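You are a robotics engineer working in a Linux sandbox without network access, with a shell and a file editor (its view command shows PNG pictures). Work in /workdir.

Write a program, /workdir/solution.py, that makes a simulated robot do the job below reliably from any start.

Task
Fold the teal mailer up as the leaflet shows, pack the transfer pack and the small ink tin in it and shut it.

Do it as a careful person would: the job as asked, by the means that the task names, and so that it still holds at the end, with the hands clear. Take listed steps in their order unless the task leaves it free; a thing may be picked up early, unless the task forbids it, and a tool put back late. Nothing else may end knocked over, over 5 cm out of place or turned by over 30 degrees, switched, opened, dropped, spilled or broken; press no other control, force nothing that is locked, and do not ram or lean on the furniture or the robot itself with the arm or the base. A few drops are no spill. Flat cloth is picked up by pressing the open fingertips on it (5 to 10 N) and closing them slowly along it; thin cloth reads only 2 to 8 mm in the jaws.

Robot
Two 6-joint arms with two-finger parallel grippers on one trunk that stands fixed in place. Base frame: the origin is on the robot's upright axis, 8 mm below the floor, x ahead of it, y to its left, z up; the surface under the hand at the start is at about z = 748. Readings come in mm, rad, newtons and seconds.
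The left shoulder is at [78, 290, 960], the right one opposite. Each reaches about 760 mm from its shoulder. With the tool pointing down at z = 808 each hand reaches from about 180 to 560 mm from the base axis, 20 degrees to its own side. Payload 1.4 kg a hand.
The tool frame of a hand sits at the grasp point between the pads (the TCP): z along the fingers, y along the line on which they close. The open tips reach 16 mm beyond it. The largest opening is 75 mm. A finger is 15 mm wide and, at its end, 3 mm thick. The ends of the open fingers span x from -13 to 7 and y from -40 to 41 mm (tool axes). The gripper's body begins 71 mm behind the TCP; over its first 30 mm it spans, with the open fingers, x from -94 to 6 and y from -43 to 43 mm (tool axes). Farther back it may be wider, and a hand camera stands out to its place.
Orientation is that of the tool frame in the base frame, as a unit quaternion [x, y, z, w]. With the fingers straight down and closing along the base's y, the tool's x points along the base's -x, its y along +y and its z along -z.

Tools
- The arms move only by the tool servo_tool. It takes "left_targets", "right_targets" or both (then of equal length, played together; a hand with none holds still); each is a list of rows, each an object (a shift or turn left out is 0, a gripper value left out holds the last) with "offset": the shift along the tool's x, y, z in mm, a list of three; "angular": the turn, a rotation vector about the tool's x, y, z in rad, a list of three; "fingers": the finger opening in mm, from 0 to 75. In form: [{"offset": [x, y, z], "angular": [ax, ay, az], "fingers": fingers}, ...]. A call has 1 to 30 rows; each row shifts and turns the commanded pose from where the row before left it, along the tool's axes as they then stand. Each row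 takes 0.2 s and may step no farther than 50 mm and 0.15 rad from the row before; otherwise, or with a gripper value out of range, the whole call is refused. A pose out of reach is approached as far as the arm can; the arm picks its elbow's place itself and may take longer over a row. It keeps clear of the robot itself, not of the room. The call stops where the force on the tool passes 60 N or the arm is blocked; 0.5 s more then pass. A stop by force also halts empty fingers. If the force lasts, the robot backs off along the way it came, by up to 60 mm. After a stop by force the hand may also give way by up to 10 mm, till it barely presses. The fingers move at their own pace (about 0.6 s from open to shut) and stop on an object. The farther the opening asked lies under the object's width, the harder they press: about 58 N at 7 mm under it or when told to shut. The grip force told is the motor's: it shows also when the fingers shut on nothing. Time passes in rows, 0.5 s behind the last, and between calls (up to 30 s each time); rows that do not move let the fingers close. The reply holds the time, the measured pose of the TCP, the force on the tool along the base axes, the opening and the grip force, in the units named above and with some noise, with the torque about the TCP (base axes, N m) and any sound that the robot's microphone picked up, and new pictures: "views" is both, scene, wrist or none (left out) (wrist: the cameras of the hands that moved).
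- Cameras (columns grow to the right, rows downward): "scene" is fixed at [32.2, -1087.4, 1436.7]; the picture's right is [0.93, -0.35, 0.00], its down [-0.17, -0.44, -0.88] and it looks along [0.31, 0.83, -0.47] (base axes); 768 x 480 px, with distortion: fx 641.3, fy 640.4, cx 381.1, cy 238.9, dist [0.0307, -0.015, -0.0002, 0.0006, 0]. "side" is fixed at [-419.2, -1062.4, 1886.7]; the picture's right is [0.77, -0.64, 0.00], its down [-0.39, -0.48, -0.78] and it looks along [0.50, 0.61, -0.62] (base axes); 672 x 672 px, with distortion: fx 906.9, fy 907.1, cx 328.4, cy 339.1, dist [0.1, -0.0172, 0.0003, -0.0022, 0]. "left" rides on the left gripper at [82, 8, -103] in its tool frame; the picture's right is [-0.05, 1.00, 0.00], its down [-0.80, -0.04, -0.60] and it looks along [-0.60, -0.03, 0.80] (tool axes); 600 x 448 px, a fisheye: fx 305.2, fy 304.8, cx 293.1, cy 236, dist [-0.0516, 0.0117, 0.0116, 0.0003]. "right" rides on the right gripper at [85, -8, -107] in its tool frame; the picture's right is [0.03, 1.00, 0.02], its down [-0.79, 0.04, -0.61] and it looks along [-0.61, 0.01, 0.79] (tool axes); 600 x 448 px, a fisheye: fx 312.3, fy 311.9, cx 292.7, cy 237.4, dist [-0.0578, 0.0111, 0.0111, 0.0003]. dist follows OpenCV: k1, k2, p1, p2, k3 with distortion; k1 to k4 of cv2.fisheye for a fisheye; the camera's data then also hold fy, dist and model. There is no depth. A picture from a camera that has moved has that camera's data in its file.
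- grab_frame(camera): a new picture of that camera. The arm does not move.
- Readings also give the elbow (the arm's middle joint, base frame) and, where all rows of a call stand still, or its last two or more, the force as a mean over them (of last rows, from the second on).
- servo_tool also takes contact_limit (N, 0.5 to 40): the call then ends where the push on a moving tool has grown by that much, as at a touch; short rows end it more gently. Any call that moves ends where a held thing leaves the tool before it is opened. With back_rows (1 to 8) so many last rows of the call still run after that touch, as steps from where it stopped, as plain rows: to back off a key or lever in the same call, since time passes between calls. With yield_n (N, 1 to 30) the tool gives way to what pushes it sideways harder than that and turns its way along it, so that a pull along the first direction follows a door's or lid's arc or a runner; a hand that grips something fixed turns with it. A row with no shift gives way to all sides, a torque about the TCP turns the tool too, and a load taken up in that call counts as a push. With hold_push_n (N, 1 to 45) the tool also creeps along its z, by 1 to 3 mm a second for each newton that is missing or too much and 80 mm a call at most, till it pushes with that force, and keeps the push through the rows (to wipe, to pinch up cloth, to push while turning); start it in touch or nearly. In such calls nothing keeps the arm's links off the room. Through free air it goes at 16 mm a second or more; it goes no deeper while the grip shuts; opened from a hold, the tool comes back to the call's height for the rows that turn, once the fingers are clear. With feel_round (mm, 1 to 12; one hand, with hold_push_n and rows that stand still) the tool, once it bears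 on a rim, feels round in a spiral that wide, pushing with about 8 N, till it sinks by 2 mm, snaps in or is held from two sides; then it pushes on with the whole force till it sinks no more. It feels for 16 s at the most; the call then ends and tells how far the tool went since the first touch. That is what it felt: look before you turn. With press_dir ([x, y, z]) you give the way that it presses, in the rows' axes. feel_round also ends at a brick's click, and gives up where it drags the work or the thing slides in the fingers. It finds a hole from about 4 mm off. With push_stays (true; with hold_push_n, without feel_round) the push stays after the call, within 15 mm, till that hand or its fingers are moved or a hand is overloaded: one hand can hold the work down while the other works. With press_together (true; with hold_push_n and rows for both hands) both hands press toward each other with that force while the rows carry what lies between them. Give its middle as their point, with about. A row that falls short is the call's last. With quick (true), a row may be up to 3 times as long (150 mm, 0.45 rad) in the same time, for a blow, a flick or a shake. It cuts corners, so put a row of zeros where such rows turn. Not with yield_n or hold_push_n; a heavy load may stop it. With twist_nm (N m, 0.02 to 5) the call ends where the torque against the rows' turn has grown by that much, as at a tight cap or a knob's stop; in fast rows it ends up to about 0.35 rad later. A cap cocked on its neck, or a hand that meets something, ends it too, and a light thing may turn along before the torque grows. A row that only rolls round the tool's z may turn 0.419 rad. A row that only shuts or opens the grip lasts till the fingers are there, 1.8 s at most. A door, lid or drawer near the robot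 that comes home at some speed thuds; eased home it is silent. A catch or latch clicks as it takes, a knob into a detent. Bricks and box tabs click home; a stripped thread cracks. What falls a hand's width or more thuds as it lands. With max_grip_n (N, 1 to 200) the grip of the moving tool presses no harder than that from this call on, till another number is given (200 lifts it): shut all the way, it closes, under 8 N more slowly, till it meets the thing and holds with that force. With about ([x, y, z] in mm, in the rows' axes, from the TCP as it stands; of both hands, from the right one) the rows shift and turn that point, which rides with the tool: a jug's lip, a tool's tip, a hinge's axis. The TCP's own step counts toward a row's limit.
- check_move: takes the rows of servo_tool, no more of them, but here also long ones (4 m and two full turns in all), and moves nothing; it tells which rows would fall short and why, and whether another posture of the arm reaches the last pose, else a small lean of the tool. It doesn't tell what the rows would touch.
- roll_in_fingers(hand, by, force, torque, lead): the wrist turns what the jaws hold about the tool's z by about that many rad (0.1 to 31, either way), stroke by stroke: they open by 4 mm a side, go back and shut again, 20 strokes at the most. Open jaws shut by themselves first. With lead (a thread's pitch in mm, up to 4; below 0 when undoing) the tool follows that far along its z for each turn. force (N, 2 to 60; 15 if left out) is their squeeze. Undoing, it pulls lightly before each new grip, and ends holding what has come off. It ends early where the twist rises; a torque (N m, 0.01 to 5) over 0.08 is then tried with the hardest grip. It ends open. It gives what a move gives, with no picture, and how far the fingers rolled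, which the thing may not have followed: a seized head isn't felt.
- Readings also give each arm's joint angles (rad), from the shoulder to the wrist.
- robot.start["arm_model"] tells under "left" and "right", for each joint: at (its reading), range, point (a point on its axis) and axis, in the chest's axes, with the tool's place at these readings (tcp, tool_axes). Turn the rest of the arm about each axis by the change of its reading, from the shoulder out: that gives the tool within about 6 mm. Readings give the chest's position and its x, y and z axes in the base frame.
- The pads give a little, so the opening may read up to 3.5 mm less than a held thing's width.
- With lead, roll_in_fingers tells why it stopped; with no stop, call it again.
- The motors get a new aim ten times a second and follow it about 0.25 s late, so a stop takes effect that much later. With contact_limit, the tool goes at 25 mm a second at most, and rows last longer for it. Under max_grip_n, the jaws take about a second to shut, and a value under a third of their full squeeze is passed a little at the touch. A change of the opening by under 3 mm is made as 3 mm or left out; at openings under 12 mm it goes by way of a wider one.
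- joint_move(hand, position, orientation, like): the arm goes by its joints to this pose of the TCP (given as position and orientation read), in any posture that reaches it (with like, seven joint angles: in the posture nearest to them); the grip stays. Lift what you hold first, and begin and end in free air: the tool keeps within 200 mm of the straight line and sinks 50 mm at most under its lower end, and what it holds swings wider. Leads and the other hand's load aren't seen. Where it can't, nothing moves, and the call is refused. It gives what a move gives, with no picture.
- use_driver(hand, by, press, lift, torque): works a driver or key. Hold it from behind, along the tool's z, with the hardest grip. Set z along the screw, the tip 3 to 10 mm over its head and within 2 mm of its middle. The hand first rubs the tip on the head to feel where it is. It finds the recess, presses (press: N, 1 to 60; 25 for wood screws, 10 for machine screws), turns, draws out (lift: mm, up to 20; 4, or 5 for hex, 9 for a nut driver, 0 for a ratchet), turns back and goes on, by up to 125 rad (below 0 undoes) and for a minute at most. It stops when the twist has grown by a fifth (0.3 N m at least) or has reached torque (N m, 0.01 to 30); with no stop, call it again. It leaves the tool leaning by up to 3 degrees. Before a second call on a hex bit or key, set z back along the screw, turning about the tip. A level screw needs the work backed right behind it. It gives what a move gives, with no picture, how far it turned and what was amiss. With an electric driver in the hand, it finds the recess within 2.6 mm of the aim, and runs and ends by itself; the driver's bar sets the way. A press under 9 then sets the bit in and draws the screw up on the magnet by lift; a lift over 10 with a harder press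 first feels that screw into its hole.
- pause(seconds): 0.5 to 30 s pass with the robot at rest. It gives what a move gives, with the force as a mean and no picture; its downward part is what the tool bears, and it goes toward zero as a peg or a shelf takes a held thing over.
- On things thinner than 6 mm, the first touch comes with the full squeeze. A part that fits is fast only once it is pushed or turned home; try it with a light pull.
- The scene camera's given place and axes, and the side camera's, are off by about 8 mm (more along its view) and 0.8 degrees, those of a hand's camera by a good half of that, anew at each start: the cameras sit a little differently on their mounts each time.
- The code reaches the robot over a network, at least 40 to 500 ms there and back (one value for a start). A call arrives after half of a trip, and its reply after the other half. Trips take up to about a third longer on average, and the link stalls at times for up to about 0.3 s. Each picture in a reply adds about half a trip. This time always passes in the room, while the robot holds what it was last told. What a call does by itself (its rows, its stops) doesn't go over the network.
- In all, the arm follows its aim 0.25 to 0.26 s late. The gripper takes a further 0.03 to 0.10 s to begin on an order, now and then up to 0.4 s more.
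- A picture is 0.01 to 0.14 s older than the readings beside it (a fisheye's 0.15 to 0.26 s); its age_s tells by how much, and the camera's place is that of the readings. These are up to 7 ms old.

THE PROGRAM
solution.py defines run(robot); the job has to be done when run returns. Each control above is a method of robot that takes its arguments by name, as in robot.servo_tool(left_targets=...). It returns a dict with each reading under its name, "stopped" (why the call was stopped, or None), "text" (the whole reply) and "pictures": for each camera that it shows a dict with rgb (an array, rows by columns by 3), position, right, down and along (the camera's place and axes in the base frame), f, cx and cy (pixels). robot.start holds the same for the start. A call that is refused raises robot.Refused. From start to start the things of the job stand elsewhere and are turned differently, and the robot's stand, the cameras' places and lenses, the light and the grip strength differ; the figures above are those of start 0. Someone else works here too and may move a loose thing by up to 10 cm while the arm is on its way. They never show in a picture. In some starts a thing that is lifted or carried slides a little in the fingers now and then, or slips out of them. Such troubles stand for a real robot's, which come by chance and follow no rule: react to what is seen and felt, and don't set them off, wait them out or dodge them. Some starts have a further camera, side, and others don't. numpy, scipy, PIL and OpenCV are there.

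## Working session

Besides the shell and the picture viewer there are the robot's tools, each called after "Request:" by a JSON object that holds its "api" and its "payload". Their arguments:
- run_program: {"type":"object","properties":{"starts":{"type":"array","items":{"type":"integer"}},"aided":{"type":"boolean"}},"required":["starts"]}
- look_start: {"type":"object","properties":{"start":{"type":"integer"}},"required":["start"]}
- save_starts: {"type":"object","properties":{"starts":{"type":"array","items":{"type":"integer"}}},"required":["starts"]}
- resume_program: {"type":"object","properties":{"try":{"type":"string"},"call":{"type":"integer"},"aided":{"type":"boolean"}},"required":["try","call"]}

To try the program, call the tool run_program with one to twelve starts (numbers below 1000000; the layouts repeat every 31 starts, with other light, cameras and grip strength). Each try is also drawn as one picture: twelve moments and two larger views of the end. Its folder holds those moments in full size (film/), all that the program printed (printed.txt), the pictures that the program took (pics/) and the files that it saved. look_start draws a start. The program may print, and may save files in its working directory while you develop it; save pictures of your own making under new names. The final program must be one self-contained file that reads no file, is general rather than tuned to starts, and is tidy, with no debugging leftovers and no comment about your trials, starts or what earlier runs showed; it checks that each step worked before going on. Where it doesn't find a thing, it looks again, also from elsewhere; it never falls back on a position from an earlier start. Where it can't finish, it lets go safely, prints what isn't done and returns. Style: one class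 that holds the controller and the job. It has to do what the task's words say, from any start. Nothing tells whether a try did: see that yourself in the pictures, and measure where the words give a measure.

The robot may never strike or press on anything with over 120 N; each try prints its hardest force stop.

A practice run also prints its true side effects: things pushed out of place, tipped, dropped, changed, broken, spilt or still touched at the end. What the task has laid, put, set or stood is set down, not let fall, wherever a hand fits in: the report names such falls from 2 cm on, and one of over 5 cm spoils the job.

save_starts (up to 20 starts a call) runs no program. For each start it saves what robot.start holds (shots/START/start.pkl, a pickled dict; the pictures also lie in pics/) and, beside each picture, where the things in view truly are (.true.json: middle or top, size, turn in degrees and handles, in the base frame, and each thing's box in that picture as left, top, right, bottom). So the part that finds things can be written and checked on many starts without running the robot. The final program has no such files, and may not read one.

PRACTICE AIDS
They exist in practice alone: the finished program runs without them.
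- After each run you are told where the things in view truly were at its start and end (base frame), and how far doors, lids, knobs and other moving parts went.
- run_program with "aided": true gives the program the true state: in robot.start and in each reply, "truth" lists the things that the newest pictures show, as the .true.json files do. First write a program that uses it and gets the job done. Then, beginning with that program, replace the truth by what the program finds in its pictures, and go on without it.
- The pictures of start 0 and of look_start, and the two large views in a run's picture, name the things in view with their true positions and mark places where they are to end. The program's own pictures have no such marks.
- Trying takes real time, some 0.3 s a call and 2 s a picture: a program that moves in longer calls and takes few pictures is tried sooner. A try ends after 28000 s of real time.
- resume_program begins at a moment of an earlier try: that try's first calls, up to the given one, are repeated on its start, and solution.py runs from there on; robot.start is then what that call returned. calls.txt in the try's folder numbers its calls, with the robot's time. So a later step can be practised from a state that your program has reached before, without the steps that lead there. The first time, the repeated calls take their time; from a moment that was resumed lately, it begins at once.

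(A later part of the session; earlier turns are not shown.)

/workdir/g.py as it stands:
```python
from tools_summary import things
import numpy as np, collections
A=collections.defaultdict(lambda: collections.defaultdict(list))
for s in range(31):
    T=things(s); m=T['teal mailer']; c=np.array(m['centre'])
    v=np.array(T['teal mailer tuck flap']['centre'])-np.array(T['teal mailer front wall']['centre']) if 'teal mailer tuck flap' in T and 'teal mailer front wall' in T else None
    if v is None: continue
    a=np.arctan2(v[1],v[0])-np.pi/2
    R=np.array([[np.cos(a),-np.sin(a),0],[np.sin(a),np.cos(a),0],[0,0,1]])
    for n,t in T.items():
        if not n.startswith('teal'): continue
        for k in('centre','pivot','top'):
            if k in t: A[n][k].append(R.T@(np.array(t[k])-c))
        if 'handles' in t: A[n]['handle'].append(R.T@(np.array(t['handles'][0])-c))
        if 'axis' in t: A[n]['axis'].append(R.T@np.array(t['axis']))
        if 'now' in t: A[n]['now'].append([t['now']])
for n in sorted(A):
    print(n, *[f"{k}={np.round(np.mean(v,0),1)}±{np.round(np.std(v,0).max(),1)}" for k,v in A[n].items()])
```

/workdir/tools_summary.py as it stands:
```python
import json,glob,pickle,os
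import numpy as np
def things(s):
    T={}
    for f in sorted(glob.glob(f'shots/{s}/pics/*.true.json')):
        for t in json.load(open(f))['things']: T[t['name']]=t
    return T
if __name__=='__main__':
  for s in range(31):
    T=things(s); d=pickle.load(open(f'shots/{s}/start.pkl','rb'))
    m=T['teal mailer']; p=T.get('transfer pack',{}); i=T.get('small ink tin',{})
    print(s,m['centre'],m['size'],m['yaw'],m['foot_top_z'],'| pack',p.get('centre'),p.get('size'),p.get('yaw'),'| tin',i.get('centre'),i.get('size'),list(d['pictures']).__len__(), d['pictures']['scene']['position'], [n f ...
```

```bash
cd /workdir; mkdir -p dev; cat > dev/cam.py <<'E'
import numpy as np, cv2, json, pickle
from scipy.spatial.transform import Rotation as Rot
def cam_pose(p):
    T=np.eye(4); R=np.array([p['right'],p['down'],p['along']],float).T
    u,_,vt=np.linalg.svd(R); T[:3,:3]=u@vt; T[:3,3]=p['position']; return T
def proj_cam(p,X):
    d=p['dist']
    if p['model']=='fisheye':
        r=np.hypot(X[...,0],X[...,1]); th=np.arctan2(r,X[...,2]); t2=np.minimum(th,1.5)**2
        s=th*(1+t2*(d[0]+t2*(d[1]+t2*(d[2]+t2*d[3]))))/np.maximum(r,1e-9)
        x,y=X[...,0]*s,X[...,1]*s
    else:
        z=np.maximum(X[...,2],1e-3); a,b=X[...,0]/z,X[...,1]/z; r2=np.minimum(a*a+b*b,1.5)
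        k=1+r2*(d[0]+r2*(d[1]+r2*d[4]))
        x=a*k+2*d[2]*a*b+d[3]*(r2+2*a*a); y=b*k+d[2]*(r2+2*b*b)+2*d[3]*a*b
    return np.stack([p['f']*x+p['cx'],p['fy']*y+p['cy']],-1)
def proj(p,P,T=None):
    T=cam_pose(p) if T is None else T
    return proj_cam(p,(np.asarray(P,float)-T[:3,3])@T[:3,:3])
def rays(p,uv):
    K=np.array([[p['f'],0,p['cx']],[0,p['fy'],p['cy']],[0,0,1]]); uv=np.asarray(uv,float).reshape(-1,1,2)
    n=(cv2.fisheye.undistortPoints(uv,K,np.array(p['dist'],float)) if p['model']=='fisheye' else cv2.undistortPoints(uv,K,np.array(p['dist'],float))).reshape(-1,2)
    d=np.c_[n,np.ones(len(n))]; return d/np.linalg.norm(d,axis=1)[:,None]
def load(path):
    p=json.load(open(path+'.json')); p['rgb']=cv2.imread(path+'.png')[...,::-1].copy(); return p
def frame(c,yaw):
    T=np.eye(4); T[:3,:3]=Rot.from_rotvec([0,0,yaw]).as_matrix(); T[:3,3]=c; return T
def rectify(p,M,xr,yr,k,T=None,z=0):
    xs=np.arange(xr[0],xr[1],1/k); ys=np.arange(yr[1],yr[0],-1/k); X,Y=np.meshgrid(xs,ys)
    P=np.stack([X,Y,X*0+z],-1)@M[:3,:3].T+M[:3,3]; uv=proj(p,P,T).astype(np.float32)
    return cv2.remap(p['rgb'],uv[...,0],uv[...,1],cv2.INTER_CUBIC)
E
mv tools_summary.py dev/; rm g.py
cat > dev/r1.py <<'E'
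from cam import *; from tools_summary import things
ims=[]
for s,c in ((2,'scene'),(2,'left'),(2,'right'),(8,'scene'),(8,'left'),(8,'right')):
    m=things(s)['teal mailer']; M=frame(m['centre'],np.radians(m['yaw']))
    im=rectify(load(f'shots/{s}/pics/000_{c}'),M,(-300,300),(-200,360),1,z=1.5)[...,::-1].copy()
    for x in(-233,-166,-103,103,166,233): cv2.line(im,(300+x,360-61),(300+x,360+61),(0,0,255),1)
    for y in(-124,-61,61,124,244,301): cv2.line(im,(200,360-y),(400,360-y),(0,0,255),1)
    ims.append(im)
cv2.imwrite('v/a.png',np.vstack([np.hstack(ims[:3]),np.hstack(ims[3:])]))
E
python3 dev/r1.py
```

```text
(no output)
```

View /workdir/v/a.png

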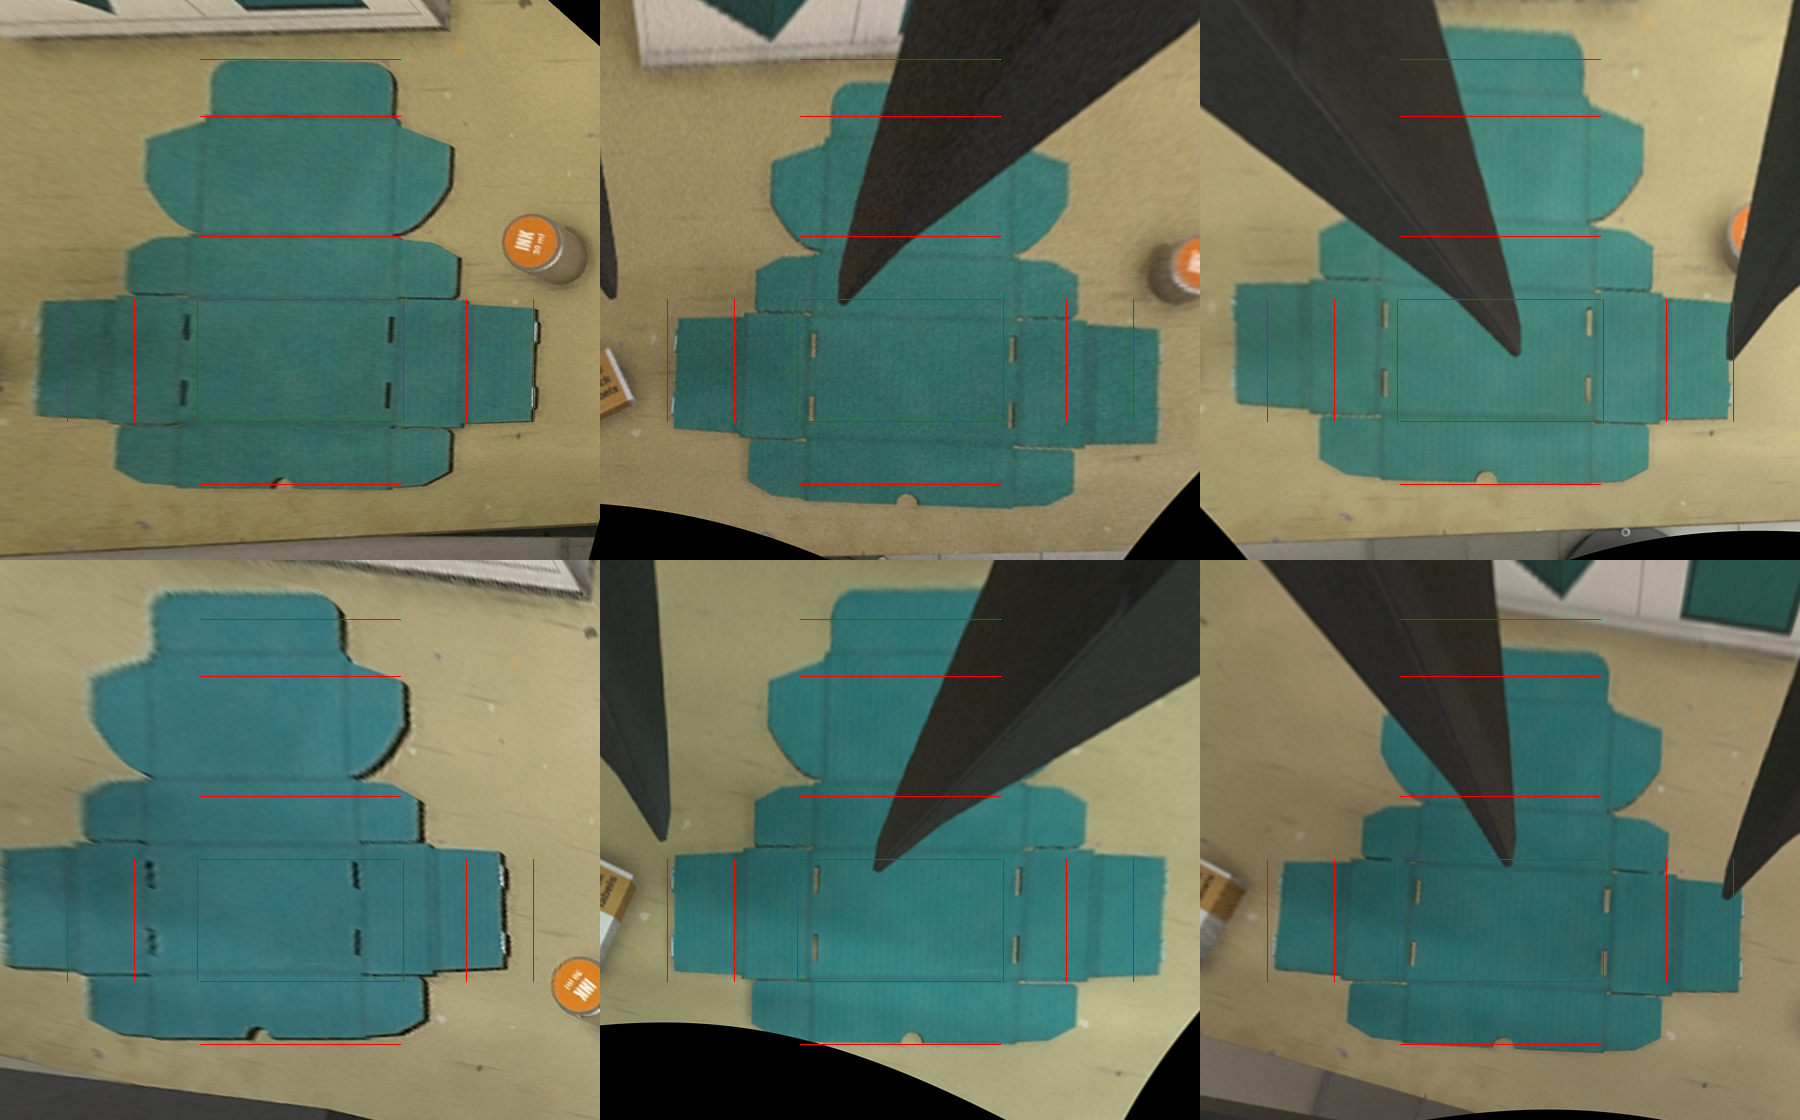

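```bash
cd /workdir; cat > dev/fit0.py <<'E'
from cam import *; from tools_summary import things
from scipy.optimize import least_squares
HALF=[(10,-124.4),(100,-124.4),(100,-122),(136,-122),(160,-108),(160,-65),(103,-63),(103,-61.4),(173,-61.4),(173,-58),(233,-58),(233,58),(173,58),(173,61.4),(103,61.4),(103,63),(160,65),(160,108),(136,122),(100,122),(95,126),(115,137),(135,156),(150,185),(150,220),(92,241),(90,244),(90,285),(85,296),(72,301)]
def outline(H): return np.array(H+[(-x,y) for x,y in H[::-1]],float)
def samples(O,step=5):
    P=[];N=[]
    for a,b in zip(O,np.roll(O,-1,0)):
        L=np.linalg.norm(b-a)
        if L<8: continue
        t=(b-a)/L
        for s in np.linspace(3,L-3,max(1,int(L/step))):
            q=a+t*s
            if 100<abs(q[0])<163 and 55<abs(q[1])<70: continue
            if abs(q[0])<12 and q[1]<0: continue
            P.append([*q,1.5]); N.append([t[1],-t[0],0])
    return np.array(P),np.array(N)
def teal(rgb):
    f=rgb.astype(np.float32); return (f[...,1]+f[...,2]-2*f[...,0])/(f.sum(-1)+20)
def dT(x):
    T=np.eye(4);T[:3,:3]=Rot.from_rotvec(x[:3]).as_matrix();T[:3,3]=x[3:];return T
def fit(p,M,O,T=None,ranges=(28,20,12,6,4,3)):
    T=cam_pose(p) if T is None else T
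    P,N=samples(O); P=P@M[:3,:3].T+M[:3,3]; N=N@M[:3,:3].T
    im=cv2.GaussianBlur(p['rgb'].astype(np.float32),(0,0),0.7)
    for R in ranges:
        uv=proj(p,P,T); tg=proj(p,P+np.cross([0,0,1],N),T)-uv; n=np.c_[tg[:,1],-tg[:,0]]; n/=np.linalg.norm(n,axis=1)[:,None]
        n*=np.sign(((proj(p,P+N,T)-uv)*n).sum(1))[:,None]
        s=np.arange(-R-3,R+3.01,0.5); g=(uv[:,None]+s[None,:,None]*n[:,None]).astype(np.float32)
        c=cv2.remap(im,g[...,0],g[...,1],cv2.INTER_LINEAR); t=teal(c)
        ok=(t[:,:-12]>0.22)&(t[:,12:]<0.08)&(c[:,12:,0]>c[:,:-12,0]+25)
        r=c[...,0]; d=(r[:,7:-5]-r[:,5:-7])*ok
        k=d.argmax(1); v=(d.max(1)>3)&(k>0)&(k<d.shape[1]-1)
        dd=r[:,7:-5]-r[:,5:-7]; i=np.arange(len(k)); kk=np.clip(k,1,d.shape[1]-2)
        a,b,e=dd[i,kk-1],dd[i,kk],dd[i,kk+1]; sub=np.clip(0.5*(a-e)/np.minimum(a-2*b+e,-1e-3),-1,1)
        q=uv+n*(s[k+6]+0.5*sub)[:,None]
        if v.sum()<30: return T,0,9
        w=0.3 if R>10 else 0.003
        f=lambda x:np.r_[((proj(p,P[v],T@dT(x))-q[v])*n[v]).sum(1),x[3:]*w]
        o=least_squares(f,np.zeros(6),loss='cauchy',f_scale=max(R/6,0.5),x_scale=[1e-3]*3+[1]*3); T=T@dT(o.x)
    res=np.abs(o.fun[:-3]); return T,(res<1).sum()/len(P),np.median(res)
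def trueM(T):
    m=T['teal mailer']
    L={'':(0,0),' back wall':(0,93),' front wall':(0,-92.7),' lid':(0,184.6),' tuck flap':(0,272.2)}
    for sd,k in(('left',-1),('right',1)):
        for n,(x,y) in {'back ear':(127.3,91.7),'front ear':(127.4,-91.7),'inner wall':(203.8,0),'lid wing':(115.3,185.5),'outer wall':(134.8,0),'wall top':(169.8,0)}.items(): L[f' {sd} {n}']=(k*x,y)
    a=np.array([complex(*v) for n,v in L.items() if 'teal mailer'+n in T]); b=np.array([complex(*T['teal mailer'+n]['centre'][:2]) for n in L if 'teal mailer'+n in T])
    y=np.angle(((b-b.mean())*np.conj(a-a.mean())).sum()); c=b.mean()-a.mean()*np.exp(1j*y)
    return frame([c.real,c.imag,(m['centre'][2]+sum(m['foot_top_z']))/3],y)
if __name__=='__main__':
    O=outline(HALF); st=[]
    for s in range(31):
        M=trueM(things(s))
        for c in('left','right'):
            p=load(f'shots/{s}/pics/000_{c}'); T,fr,med=fit(p,M,O); T0=cam_pose(p)
            d=pickle.load(open(f'shots/{s}/start.pkl','rb')); tcp=np.r_[d[c+'_position'],1]; E=T@np.linalg.inv(T0)
            print(s,c,round(fr,2),round(med,2),'rot',np.degrees(Rot.from_matrix(E[:3,:3]).as_rotvec()).round(1),'cam',(T[:3,3]-T0[:3,3]).round(1),'tcp',(E@tcp-tcp)[:3].round(1))
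            if fr>0.5:
                im=rectify(p,M,(-250,250),(-140,320),2,T,z=1.5).astype(np.float32); t=teal(im)
                tc=np.median(im[t>0.25],0); im=im/tc*np.array([45,120,120]); im[(t<0.2)&(im.sum(-1)<270)]=np.nan
                st.append(im.astype(np.float16))
    S=np.nanmean(np.array(st),0,dtype=np.float32); cv2.imwrite('v/tmpl.png',np.clip(np.nan_to_num(S),0,255)[...,::-1])
E
python3 dev/fit0.py
```

```text
0 left 0.62 0.54 rot [ 3.7 -1.9 -5.7] cam [-2.3  7.9  1.5] tcp [0.2 6.2 3.6]
0 right 0.61 0.46 rot [-1.1 -0.1 -2.4] cam [-3.9 11.3  5.9] tcp [-3.3  5.7  5.9]
1 left 0.55 0.47 rot [-0.8 -3.7 -1. ] cam [-9.4  6.2 -8.2] tcp [-2.7  3.2 -2.8]
1 right 0.6 0.35 rot [-3.4 -0.4 -0.5] cam [1.6 5.9 3.3] tcp [ 2.3 -1.2  3.3]
2 left 0.58 0.49 rot [ 1.8 -1.4  2.1] cam [ 4.2 -4.1  0.7] tcp [6.9 2.3 2.7]
2 right 0.58 0.36 rot [-1.6  1.4  0.9] cam [ 9.4 -4.  -1.4] tcp [ 6.6 -5.7 -3.6]
3 left 0.57 0.52 rot [ 4.   1.7 -3.5] cam [-5.2  5.7  3.9] tcp [-8.6  8.4  1.2]
3 right 0.59 0.45 rot [0.4 3.2 2.3] cam [ 5.1 -4.6 18.2] tcp [-1.2 -0.9 13.8]
4 left 0.66 0.39 rot [-0.1 -4.9 -1.6] cam [-11.    7.5  -9.3] tcp [-2.6  5.  -2.1]
4 right 0.6 0.4 rot [ 1.7  0.5 -0.2] cam [ 7.6  3.1 -5. ] tcp [ 6.8  5.9 -5.3]
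5 left 0.57 0.42 rot [ 2.4  0.8 -1.9] cam [-0.1  6.6  1.3] tcp [-2.   8.3 -0.4]
5 right 0.6 0.42 rot [-0.9 -1.7 -1.2] cam [-1.2  7.4 -4.7] tcp [ 2.1  3.9 -2.2]
6 left 0.61 0.51 rot [-0.2  1.1  2.3] cam [-1.8  4.7 -1.5] tcp [-3.6  7.5 -3. ]
6 right 0.56 0.17 rot [-2.8 -1.6 -0.8] cam [-9.2 -3.  13.7] tcp [-6.2 -9.3 15.7]
7 left 0.61 0.41 rot [-3.7 -2.7  1.4] cam [ -7.3  -5.7 -14.8] tcp [ -2.4 -10.3 -10.9]
7 right 0.44 0.34 rot [0.2 1.7 0.7] cam [-4.2  7.9 14.5] tcp [-7.4  9.2 12.3]
8 left 0.55 0.36 rot [0.7 2.4 0.2] cam [9.7 7.  0.4] tcp [ 5.2  8.6 -2.9]
8 right 0.61 0.48 rot [-0.4 -2.9  1.9] cam [-10.4   7.1  -2.6] tcp [-5.5  9.1  1.5]
9 left 0.6 0.3 rot [ 0.9 -0.4  0.8] cam [ -0.7  -6.1 -11.9] tcp [  0.2  -3.1 -11.2]
9 right 0.58 0.43 rot [-1.5  1.   2.4] cam [-2.3 -2.3  7.1] tcp [-4.7 -1.6  5.4]
10 left 0.4 0.23 rot [ 1.   3.6 -6.4] cam [ 5.5  3.4 19.2] tcp [-2.3 -4.  13.9]
10 right 0.63 0.4 rot [ 1.9 -3.4 -1. ] cam [-6.3  7.8 -5.7] tcp [-0.2  9.7 -0.7]
11 left 0.66 0.45 rot [-0.5 -0.7  0.7] cam [-4.5  0.7 -2.9] tcp [-3.1  0.8 -1.8]
11 right 0.49 0.38 rot [0.5 3.2 2.6] cam [ 0.8 -4.1 28.8] tcp [-6.   0.7 24.3]
12 left 0.51 0.25 rot [ 0.3  1.8 -4.8] cam [ -3.3 -19.4 -20.2] tcp [ -7.9 -25.7 -22.9]
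12 right 0.58 0.27 rot [-1.1  1.2  2. ] cam [5.1 4.8 0.8] tcp [ 2.4  5.6 -1.2]
13 left 0.86 0.38 rot [0.2 3.  1.6] cam [  1.6 -10.    6.7] tcp [-3.7 -7.4  2.7]
13 right 0.54 0.31 rot [-0.9  2.9 -1.9] cam [13.   2.5  5.6] tcp [ 7.9 -1.8  1.5]
14 left 0.51 0.41 rot [ 1.8 -2.2 -4.8] cam [-11.3  11.6  11.8] tcp [-7.5  7.9 15. ]
14 right 0.54 0.36 rot [-2.  -2.8 -0.2] cam [-9.   5.2 -9.4] tcp [-4.1  1.4 -5.6]
15 left 0.46 0.26 rot [ 0.7 -2.8 -3.3] cam [ 7.4 11.6  0.5] tcp [11.9  8.1  4.4]
15 right 0.57 0.46 rot [ 0.2 -0.7  2.3] cam [-4.3  4.4 -0.9] tcp [-3.8  8.2  0.2]
16 left 0.15 0.3 rot [-1.1 -9.5  4.1] cam [-137.4    0.   -32.1] tcp [-120.3    4.4  -17.5]
16 right 0.65 0.29 rot [3.7 0.6 0.5] cam [ 5.8 13.1 -0.2] tcp [ 4.7 20.2 -0.3]
17 left 0.57 0.29 rot [ 0.7  0.  -0.9] cam [ 0.7 -2.5 -1.9] tcp [ 0.6 -2.4 -2. ]
17 right 0.61 0.43 rot [ 0.1 -1.5  1.3] cam [-8.6 -6.4 -0.4] tcp [-6.2 -4.4  1.8]
18 left 0.63 0.38 rot [0.4 0.8 3.3] cam [-1.8 -6.6  0.9] tcp [-3.2 -0.9 -0.3]
18 right 0.49 0.33 rot [ 0.4 -2.5 -2.2] cam [ -0.3  10.5 -14.4] tcp [  4.5   8.2 -10.7]
19 left 0.54 0.42 rot [-0.  -0.4  1.5] cam [-8.5  0.8  0.1] tcp [-7.5  3.1  0.6]
19 right 0.59 0.33 rot [ 2.1  2.7 -0.2] cam [13.6 11.1  6.2] tcp [ 8.6 14.7  2.7]
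20 left 0.43 0.19 rot [-3.5  2.3  0.4] cam [  1.5 -10.6   6.1] tcp [ -2.7 -16.7   3.8]
20 right 0.62 0.3 rot [2.1 4.2 1.3] cam [14.8  2.9  3.7] tcp [ 6.8  8.7 -1.7]
21 left 0.59 0.38 rot [-1.2 -0.9 -0.2] cam [-3.6  6.6  7.7] tcp [-2.   4.   9.1]
21 right 0.48 0.4 rot [ 0.1 -2.6  1.8] cam [-7.8  0.8 -0.8] tcp [-3.4  3.5  2.8]
22 left 0.68 0.45 rot [ 1.1 -1.1  1.1] cam [-6.8 -7.1 -0.2] tcp [-4.9 -3.5  1.4]
22 right 0.48 0.41 rot [-0.3 -2.  -3.9] cam [-7.7  8.7  1.3] tcp [-3.7  2.4  4.2]
23 left 0.48 0.32 rot [ 0.1  1.7 -0.2] cam [-2.3  5.4  2.3] tcp [-5.4  5.4  0. ]
23 right 0.6 0.41 rot [-0.4 -5.   0.9] cam [-14.9  -1.1  -2.2] tcp [-6.1 -0.5  5.2]
24 left 0.58 0.3 rot [ 0.9 -1.  -3.9] cam [-2.4  2.4 -5. ] tcp [-0.9 -1.6 -3.6]
24 right 0.42 0.27 rot [-1.7 -2.8 -1.5] cam [-5.2 -6.6 -3.5] tcp [ -0.  -11.7   0.2]
25 left 0.61 0.33 rot [-0.7  0.5  5.7] cam [-5.5 -5.5  1.3] tcp [-5.3  1.3  0.7]
25 right 0.63 0.42 rot [2.2 0.1 3.1] cam [10.  -6.9 -0.2] tcp [9.  1.2 0.3]
26 left 0.5 0.42 rot [ 1.1 -0.8 -2.3] cam [-1.9  3.9 -2.6] tcp [-0.8  2.4 -1.6]
26 right 0.46 0.46 rot [ 2.1 -2.2 -0.9] cam [-14.9  -0.3   4.1] tcp [-10.8   2.    7.7]
27 left 0.64 0.35 rot [-0.8 -0.1  1.2] cam [-3.3  4.  -9.8] tcp [-3.   4.1 -9.6]
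27 right 0.6 0.34 rot [ 0.5  1.6 -3.1] cam [ 9.6  8.9 14.4] tcp [ 7.3  5.5 12.2]
28 left 0.59 0.3 rot [ 2.1  1.8 -3.4] cam [-0.1  7.6 11.3] tcp [-3.6  6.8  8.8]
28 right 0.57 0.43 rot [ 1.4 -1.1 -2.3] cam [-5.4 11.2 -0.2] tcp [-3.4 10.2  1.5]
29 left 0.31 0.44 rot [ 0.8 -2.9 -1.2] cam [ -7.   -4.1 -19.2] tcp [ -1.8  -4.5 -15. ]
29 right 0.58 0.5 rot [ 0.2 -0.4 -3.9] cam [-3.4  4.1  3.8] tcp [-1.8 -0.9  4.4]
30 left 0.69 0.31 rot [-2.3  2.5 -0.5] cam [ 4.9  4.5 10.9] tcp [ 0.1 -0.5  8.1]
30 right 0.45 0.19 rot [1.9 0.5 3.5] cam [10.5 -3.  -5.3] tcp [ 8.8  5.6 -5.5][ WARN:0@11.300] global loadsave.cpp:1063 imwrite_ Unsupported depth image for selected encoder is fallbacked to CV_8U.
```

```bash
cd /workdir; cat > dev/r2.py <<'E'
from fit0 import *
im=cv2.imread('v/tmpl.png').astype(np.float32)
im=(im[:,500:]+im[:,500:0:-1])/2
k=2; im=cv2.resize(im,None,fx=k,fy=k,interpolation=cv2.INTER_CUBIC).clip(0,255).astype(np.uint8)
px=lambda x,y:(int(round(x*2*k+.5)),int(round((320-y)*2*k+.5)))
for x in range(0,250,10):
    for y in range(-140,320,10): cv2.circle(im,px(x,y),2 if x%50==0 and y%50==0 else 1,(255,255,255),-1)
for x,y in HALF: cv2.circle(im,px(x,y),2,(0,0,255),-1)
cv2.imwrite('v/a.png',np.rot90(im,-1))
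E
python3 dev/r2.py
```

```text
(no output)
```

View /workdir/v/a.png

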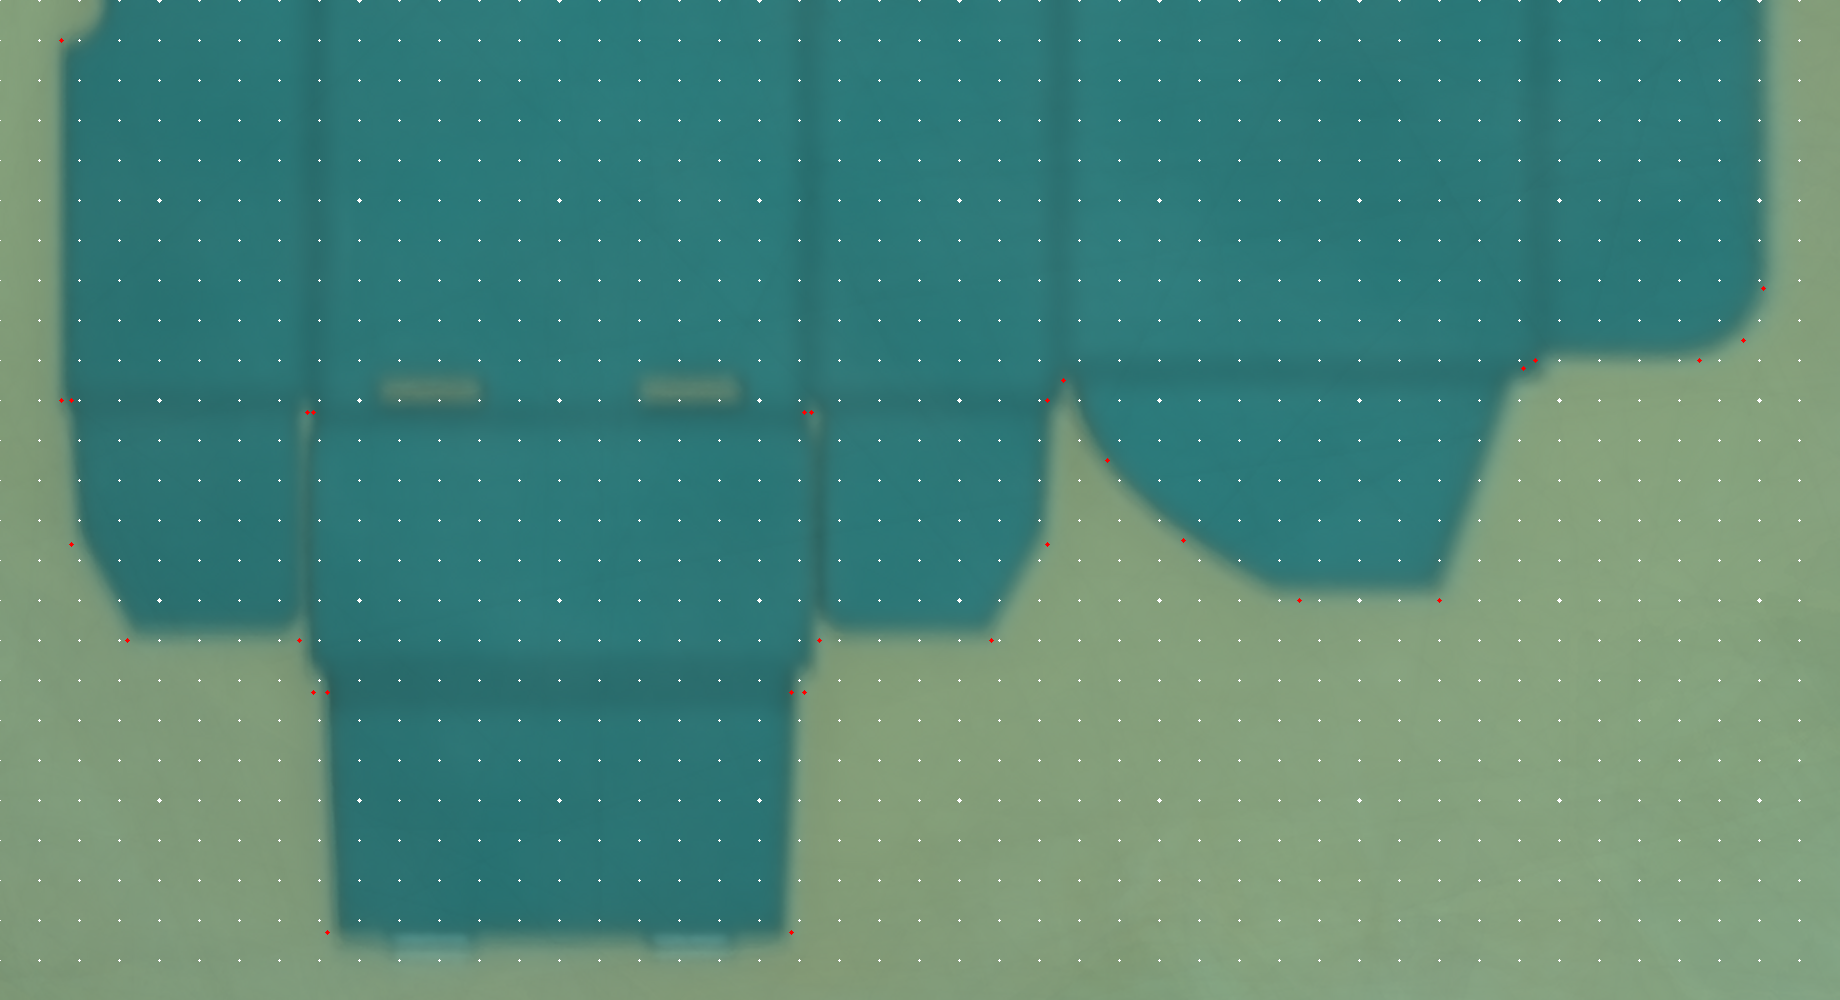

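```bash
cd /workdir; cat > dev/kin.py <<'E'
import numpy as np
from scipy.spatial.transform import Rotation as Rot
JI=[0,1,3,4,5,6]
def rot(v):
    v=np.asarray(v,float); a=np.sqrt(v@v)
    if a<1e-12: return np.eye(3)
    x,y,z=v/a; K=np.array([[0,-z,y],[z,0,-x],[-y,x,0]]); return np.eye(3)+np.sin(a)*K+(1-np.cos(a))*K@K
def rvec(R):
    v=np.array([R[2,1]-R[1,2],R[0,2]-R[2,0],R[1,0]-R[0,1]])/2; s=np.sqrt(v@v); c=(np.trace(R)-1)/2
    if s<1e-3 and c<0: return Rot.from_matrix(R).as_rotvec()
    return v*(np.arctan2(s,c)/s if s>1e-12 else 1)
def pose(R=None,p=(0,0,0)):
    T=np.eye(4)
    if R is not None: T[:3,:3]=R
    T[:3,3]=p; return T
def inv(T): return pose(T[:3,:3].T,-T[:3,:3].T@T[:3,3])
def app(T,P): return np.asarray(P,float)@T[:3,:3].T+T[:3,3]
def unit(v): v=np.asarray(v,float); return v/np.linalg.norm(v)
def blend(A,B,s): return pose(A[:3,:3]@rot(s*rvec(A[:3,:3].T@B[:3,:3])),A[:3,3]+s*(B[:3,3]-A[:3,3]))
class Arm:
    def __init__(s,start,h):
        m=start['arm_model'][h]; c=np.array(start['chest position'])
        s.at=np.array(m['at'])[JI]; s.rng=np.array(m['range'])[JI]; s.pt=np.array(m['point'])[JI]+c
        s.ax=np.array([unit(a) for a in np.array(m['axis'])[JI]])
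        u,_,vt=np.linalg.svd(np.array(m['tool_axes']).T); s.T0=pose(u@vt,np.array(m['tcp'])+c)
    def fk(s,q,full=False):
        R=np.eye(3); p=np.zeros(3); P=[];A=[]
        for a,c,d in zip(s.ax,s.pt,q-s.at):
            P.append(R@c+p); A.append(R@a); Q=rot(a*d); p=p+R@(c-Q@c); R=R@Q
        T=pose(R,p)@s.T0
        return (T,np.array(P),np.array(A)) if full else T
    def ik(s,G,q,margin=0.0,n=40):
        q=np.array(q,float)
        for _ in range(n):
            T,P,A=s.fk(q,True); e=np.r_[G[:3,3]-T[:3,3],200*rvec(G[:3,:3]@T[:3,:3].T)]
            if e@e<1e-3: break
            J=np.r_[np.cross(A,T[:3,3]-P).T,200*A.T]; d=np.linalg.solve(J.T@J+30*np.eye(6),J.T@e)
            q=np.clip(q+d*min(1,0.5/np.abs(d).max()),s.rng[:,0]+margin,s.rng[:,1]-margin)
        return q,np.sqrt(e@e)
def tool(az,tilt=(0,0)):
    """tool x (camera side) toward azimuth az (deg), pointing down, then tilted by a horizontal rotation vector in deg"""
    a=np.radians(az); x=np.array([np.cos(a),np.sin(a),0]); z=np.array([0,0,-1.])
    return rot(np.radians([*tilt,0]))@np.array([x,np.cross(z,x),z]).T
E
cat > dev/base.py <<'E'
from kin import *
import pickle,time
H=('left','right')
class Base:
    def __init__(s,robot):
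        s.robot=robot; s.r=robot.start; s.arm={h:Arm(robot.start,h) for h in H}
        s.cmd={h:s.read(h) for h in H}; s.logf=open('log.txt','w')
    def log(s,*a): print(*a,file=s.logf,flush=True)
    def read(s,h): return pose(Rot.from_quat(s.r[h+'_orientation']).as_matrix(),s.r[h+'_position'])
    def q(s,h): return np.array(s.r[h+'_joint angles'])[JI]
    def play(s,paths,fingers={},**kw):
        n=max(len(p) for p in paths.values()); views=kw.pop('views',None)
        for i in range(0,n,30):
            a={}
            for h,p in paths.items():
                rows=[]
                for k in range(i,min(n,i+30)):
                    G=p[min(k,len(p)-1)]; D=inv(s.cmd[h])@G; s.cmd[h]=G
                    rows.append({'offset':D[:3,3].tolist(),'angular':rvec(D[:3,:3]).tolist()})
                    if h in fingers: rows[-1]['fingers']=fingers[h]
                a[h+'_targets']=rows
            if views and i+30>=n: a['views']=views
            s.r=s.robot.servo_tool(**a,**kw)
            if s.r['stopped']: s.log('STOP',s.r['stopped']); break
        return s.r
    def line(s,A,B,step=35,turn=0.13):
        D=inv(A)@B; n=int(max(np.linalg.norm(D[:3,3])/step,np.linalg.norm(rvec(D[:3,:3]))/turn))+1
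        return [blend(A,B,(k+1)/n) for k in range(n)]
E
cat > solution.py <<'E'
import sys; sys.path.insert(0,'/workdir/dev')
from base import *
def run(robot):
    b=Base(robot); rng=np.random.default_rng(1); data=[]
    T={t['name']:t for t in robot.start['truth']}; m=np.array(T['teal mailer']['centre']); z0=m[2]
    park={'left':pose(tool(180),[300,400,960]),'right':pose(tool(180),[300,-400,960])}
    b.play({h:b.line(b.cmd[h],park[h]) for h in H})
    for h in H:
        n=0
        while n<36:
            G=pose(tool(180+rng.uniform(-130,130),rng.uniform(-28,28,2)),[rng.uniform(260,560),m[1]+rng.uniform(-220,220),z0+rng.uniform(50,170)])
            cam=app(G,[85,0,-105]); look=G[:3,:3]@[-.6,0,.8]
            if cam[2]<z0+110 or cam[0]<190 or look[2]>-.5: continue
            hit=cam+look*(z0-cam[2])/look[2]
            if np.linalg.norm(hit-m)>130: continue
            path=b.line(b.cmd[h],G); q=b.q(h); ok=True
            for P in path:
                q,e=b.arm[h].ik(P,q,0.05,12)
                if e>0.5: ok=False; break
            if not ok: continue
            r=b.play({h:path+[G]},{h:[0,75,40][n%3] if n<6 else 0},views='wrist'); n+=1
            data.append(dict(h=h,cmd=G,r=r))
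            E=inv(G)@b.read(h); F=inv(b.arm[h].fk(b.q(h)))@b.read(h)
            b.log(h,(b.read(h)-G)[:3,3].round(1),(b.q(h)-q).round(3),'fk',F[:3,3].round(1),r[h+'_contact_force'])
        b.r=robot.joint_move(hand=h,position=park[h][:3,3].tolist(),orientation=Rot.from_matrix(park[h][:3,:3]).as_quat().tolist()); b.cmd[h]=park[h]
        b.log(b.r['text'])
    pickle.dump((robot.start,data),open('data.pkl','wb'))
E
```

```text
(no output)
```

Request:
{"api": "run_program", "payload": {"starts": [8,25], "aided": true}}

```text
start 8: the program ran to its end; ended at 225 s after 75 calls; force stops 0; side effects: none; picture: runs/004_start8/film.png
truly, at the start (base frame, mm): teal mailer middle [378.0, -43.0, 740.0], turned -82.0 degrees; transfer pack middle [332.0, 269.0, 748.0], turned -17.0 degrees; teal mailer inside top [382.0, -43.0, 742.0], turned -82.0 degrees; small ink tin middle [333.0, -390.0, 749.0], turned 147.0 degrees; teal mailer left wall top middle [356.0, 125.0, 740.0], turned to 0.0 degrees (shut 90.0, open 0.0); teal mailer left outer wall middle [361.0, 90.0, 740.0], turned to 0.0 degrees (shut 90.0, open 0.0); teal mailer left inner wall middle [352.0, 159.0, 740.0], turned to 0.0 degrees (shut 90.0, open 0.0); teal mailer left front ear middle [271.0, 71.0, 740.0], turned to -0.0 degrees (shut 90.0, open 0.0); teal mailer right front ear middle [304.0, -182.0, 740.0], turned to -0.0 degrees (shut 90.0, open 0.0); teal mailer left back ear middle [453.0, 95.0, 740.0], turned to 0.0 degrees (shut 90.0, open 0.0); teal mailer front wall middle [286.0, -56.0, 740.0], turned to 0.0 degrees (shut 90.0, open 0.0); teal mailer right outer wall middle [396.0, -177.0, 740.0], turned to 0.0 degrees (shut 90.0, open 0.0); teal mailer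 right wall top middle [401.0, -212.0, 740.0], turned to 0.0 degrees (shut 90.0, open 0.0); teal mailer right inner wall middle [405.0, -246.0, 740.0], turned to 0.0 degrees (shut 90.0, open 0.0); teal mailer back wall middle [471.0, -31.0, 740.0], turned to -0.0 degrees (shut 90.0, open 0.0); teal mailer right back ear middle [486.0, -158.0, 740.0], turned to 0.0 degrees (shut 90.0, open 0.0)
truly, at the end (base frame, mm): teal mailer middle [378.0, -43.0, 740.0], turned -82.0 degrees; transfer pack middle [332.0, 269.0, 748.0], turned -17.0 degrees; teal mailer inside top [382.0, -43.0, 742.0], turned -82.0 degrees; small ink tin middle [333.0, -390.0, 749.0], turned 147.0 degrees; teal mailer right inner wall middle [405.0, -246.0, 740.0], turned to 0.0 degrees (shut 90.0, open 0.0); teal mailer right wall top middle [401.0, -212.0, 740.0], turned to 0.0 degrees (shut 90.0, open 0.0); teal mailer right front ear middle [304.0, -182.0, 740.0], turned to -0.0 degrees (shut 90.0, open 0.0); teal mailer left inner wall middle [352.0, 159.0, 740.0], turned to 0.0 degrees (shut 90.0, open 0.0); teal mailer right outer wall middle [396.0, -177.0, 740.0], turned to 0.0 degrees (shut 90.0, open 0.0); teal mailer left wall top middle [356.0, 125.0, 740.0], turned to 0.0 degrees (shut 90.0, open 0.0); teal mailer right back ear middle [486.0, -158.0, 740.0], turned to 0.0 degrees (shut 90.0, open 0.0); teal mailer left outer wall middle [361.0, 90.0, 740.0], turned to 0.0 degrees (shut 90.0, open 0.0); teal mailer left front ear middle [271.0, 71.0, 740.0], turned to -0.0 degrees (shut 90.0, open 0.0); teal mailer left back ear middle [453.0, 95.0, 740.0], turned to 0.0 degrees (shut 90.0, open 0.0); teal mailer front wall middle [286.0, -56.0, 740.0], turned to 0.0 degrees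 (shut 90.0, open 0.0); teal mailer right lid wing middle [577.0, -133.0, 740.0], turned to 0.0 degrees (shut 90.0, open 0.0)
truly, parts that move: teal mailer left wall top turns from 90 (shut) to 0 (open) degrees: 0 at the start, 0 to 0 on the way, 0 at the end; teal mailer left outer wall turns from 90 (shut) to 0 (open) degrees: 0 at the start, 0 to 0 on the way, 0 at the end; teal mailer left inner wall turns from 90 (shut) to 0 (open) degrees: 0 at the start, 0 to 0 on the way, 0 at the end; teal mailer left front ear turns from 90 (shut) to 0 (open) degrees: -0 at the start, -0 to -0 on the way, -0 at the end; teal mailer right front ear turns from 90 (shut) to 0 (open) degrees: -0 at the start, -0 to -0 on the way, -0 at the end; teal mailer left back ear turns from 90 (shut) to 0 (open) degrees: 0 at the start, 0 to 0 on the way, 0 at the end; teal mailer front wall turns from 90 (shut) to 0 (open) degrees: 0 at the start, 0 to 0 on the way, 0 at the end; teal mailer right outer wall turns from 90 (shut) to 0 (open) degrees: 0 at the start, 0 to 0 on the way, 0 at the end

start 25: the program ran to its end; ended at 253 s after 75 calls; force stops 0; side effects: none; picture: runs/004_start25/film.png
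truly, at the start (base frame, mm): teal mailer middle [427.0, -24.0, 745.0], turned -39.0 degrees; transfer pack middle [360.0, 315.0, 752.0], turned 15.0 degrees; teal mailer inside top [429.0, -21.0, 746.0], turned -39.0 degrees; small ink tin middle [235.0, -468.0, 752.0], turned -111.0 degrees; teal mailer left wall top middle [294.0, 82.0, 745.0], turned to 0.0 degrees (shut 90.0, open 0.0); teal mailer left inner wall middle [268.0, 104.0, 745.0], turned to 0.0 degrees (shut 90.0, open 0.0); teal mailer left outer wall middle [322.0, 60.0, 745.0], turned to 0.0 degrees (shut 90.0, open 0.0); teal mailer left front ear middle [270.0, -16.0, 745.0], turned to -0.0 degrees (shut 90.0, open 0.0); teal mailer left back ear middle [385.0, 127.0, 745.0], turned to 0.0 degrees (shut 90.0, open 0.0); teal mailer front wall middle [368.0, -97.0, 745.0], turned to 0.0 degrees (shut 90.0, open 0.0); teal mailer right front ear middle [468.0, -176.0, 745.0], turned to -0.0 degrees (shut 90.0, open 0.0); teal mailer back wall middle [485.0, 48.0, 745.0], turned to -0.0 degrees (shut 90.0, open 0.0); teal mailer left lid wing middle [453.0, 192.0, 745.0], turned to 0.0 degrees (shut 90.0, open 0.0); teal mailer right outer wall middle [532.0, -109.0, 745.0], turned to 0.0 degrees (shut 90.0, open 0.0); teal mailer lid middle [542.0, 119.0, 745.0], turned to -0.0 degrees (shut 90.0, open 0.0); teal mailer right wall top middle [559.0, -131.0, 745.0], turned to 0.0 degrees (shut 90.0, open 0.0)
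truly, at the end (base frame, mm): teal mailer middle [427.0, -24.0, 745.0], turned -39.0 degrees; transfer pack middle [360.0, 315.0, 752.0], turned 15.0 degrees; teal mailer inside top [429.0, -21.0, 746.0], turned -39.0 degrees; small ink tin middle [235.0, -468.0, 752.0], turned -111.0 degrees; teal mailer left lid wing middle [453.0, 192.0, 745.0], turned to 0.0 degrees (shut 90.0, open 0.0); teal mailer right front ear middle [468.0, -176.0, 745.0], turned to -0.0 degrees (shut 90.0, open 0.0); teal mailer left back ear middle [385.0, 127.0, 745.0], turned to 0.0 degrees (shut 90.0, open 0.0); teal mailer left inner wall middle [268.0, 104.0, 745.0], turned to 0.0 degrees (shut 90.0, open 0.0); teal mailer front wall middle [368.0, -97.0, 745.0], turned to 0.0 degrees (shut 90.0, open 0.0); teal mailer left wall top middle [294.0, 82.0, 745.0], turned to 0.0 degrees (shut 90.0, open 0.0); teal mailer left outer wall middle [322.0, 60.0, 745.0], turned to 0.0 degrees (shut 90.0, open 0.0); teal mailer tuck flap middle [598.0, 187.0, 745.0], turned to -0.0 degrees (shut 90.0, open 0.0); teal mailer lid middle [542.0, 119.0, 745.0], turned to -0.0 degrees (shut 90.0, open 0.0); teal mailer right outer wall middle [532.0, -109.0, 745.0], turned to 0.0 degrees (shut 90.0, open 0.0); teal mailer right wall top middle [559.0, -131.0, 745.0], turned to 0.0 degrees (shut 90.0, open 0.0); teal mailer right inner wall middle [585.0, -153.0, 745.0], turned to 0.0 degrees (shut 90.0, open 0.0)
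truly, parts that move: teal mailer left wall top turns from 90 (shut) to 0 (open) degrees: 0 at the start, 0 to 0 on the way, 0 at the end; teal mailer left inner wall turns from 90 (shut) to 0 (open) degrees: 0 at the start, 0 to 0 on the way, 0 at the end; teal mailer left outer wall turns from 90 (shut) to 0 (open) degrees: 0 at the start, 0 to 0 on the way, 0 at the end; teal mailer left front ear turns from 90 (shut) to 0 (open) degrees: -0 at the start, -0 to -0 on the way, -0 at the end; teal mailer left back ear turns from 90 (shut) to 0 (open) degrees: 0 at the start, 0 to 0 on the way, 0 at the end; teal mailer front wall turns from 90 (shut) to 0 (open) degrees: 0 at the start, 0 to 0 on the way, 0 at the end; teal mailer right front ear turns from 90 (shut) to 0 (open) degrees: -0 at the start, -0 to -0 on the way, -0 at the end; teal mailer back wall turns from 90 (shut) to 0 (open) degrees: -0 at the start, -0 to -0 on the way, -0 at the end
```

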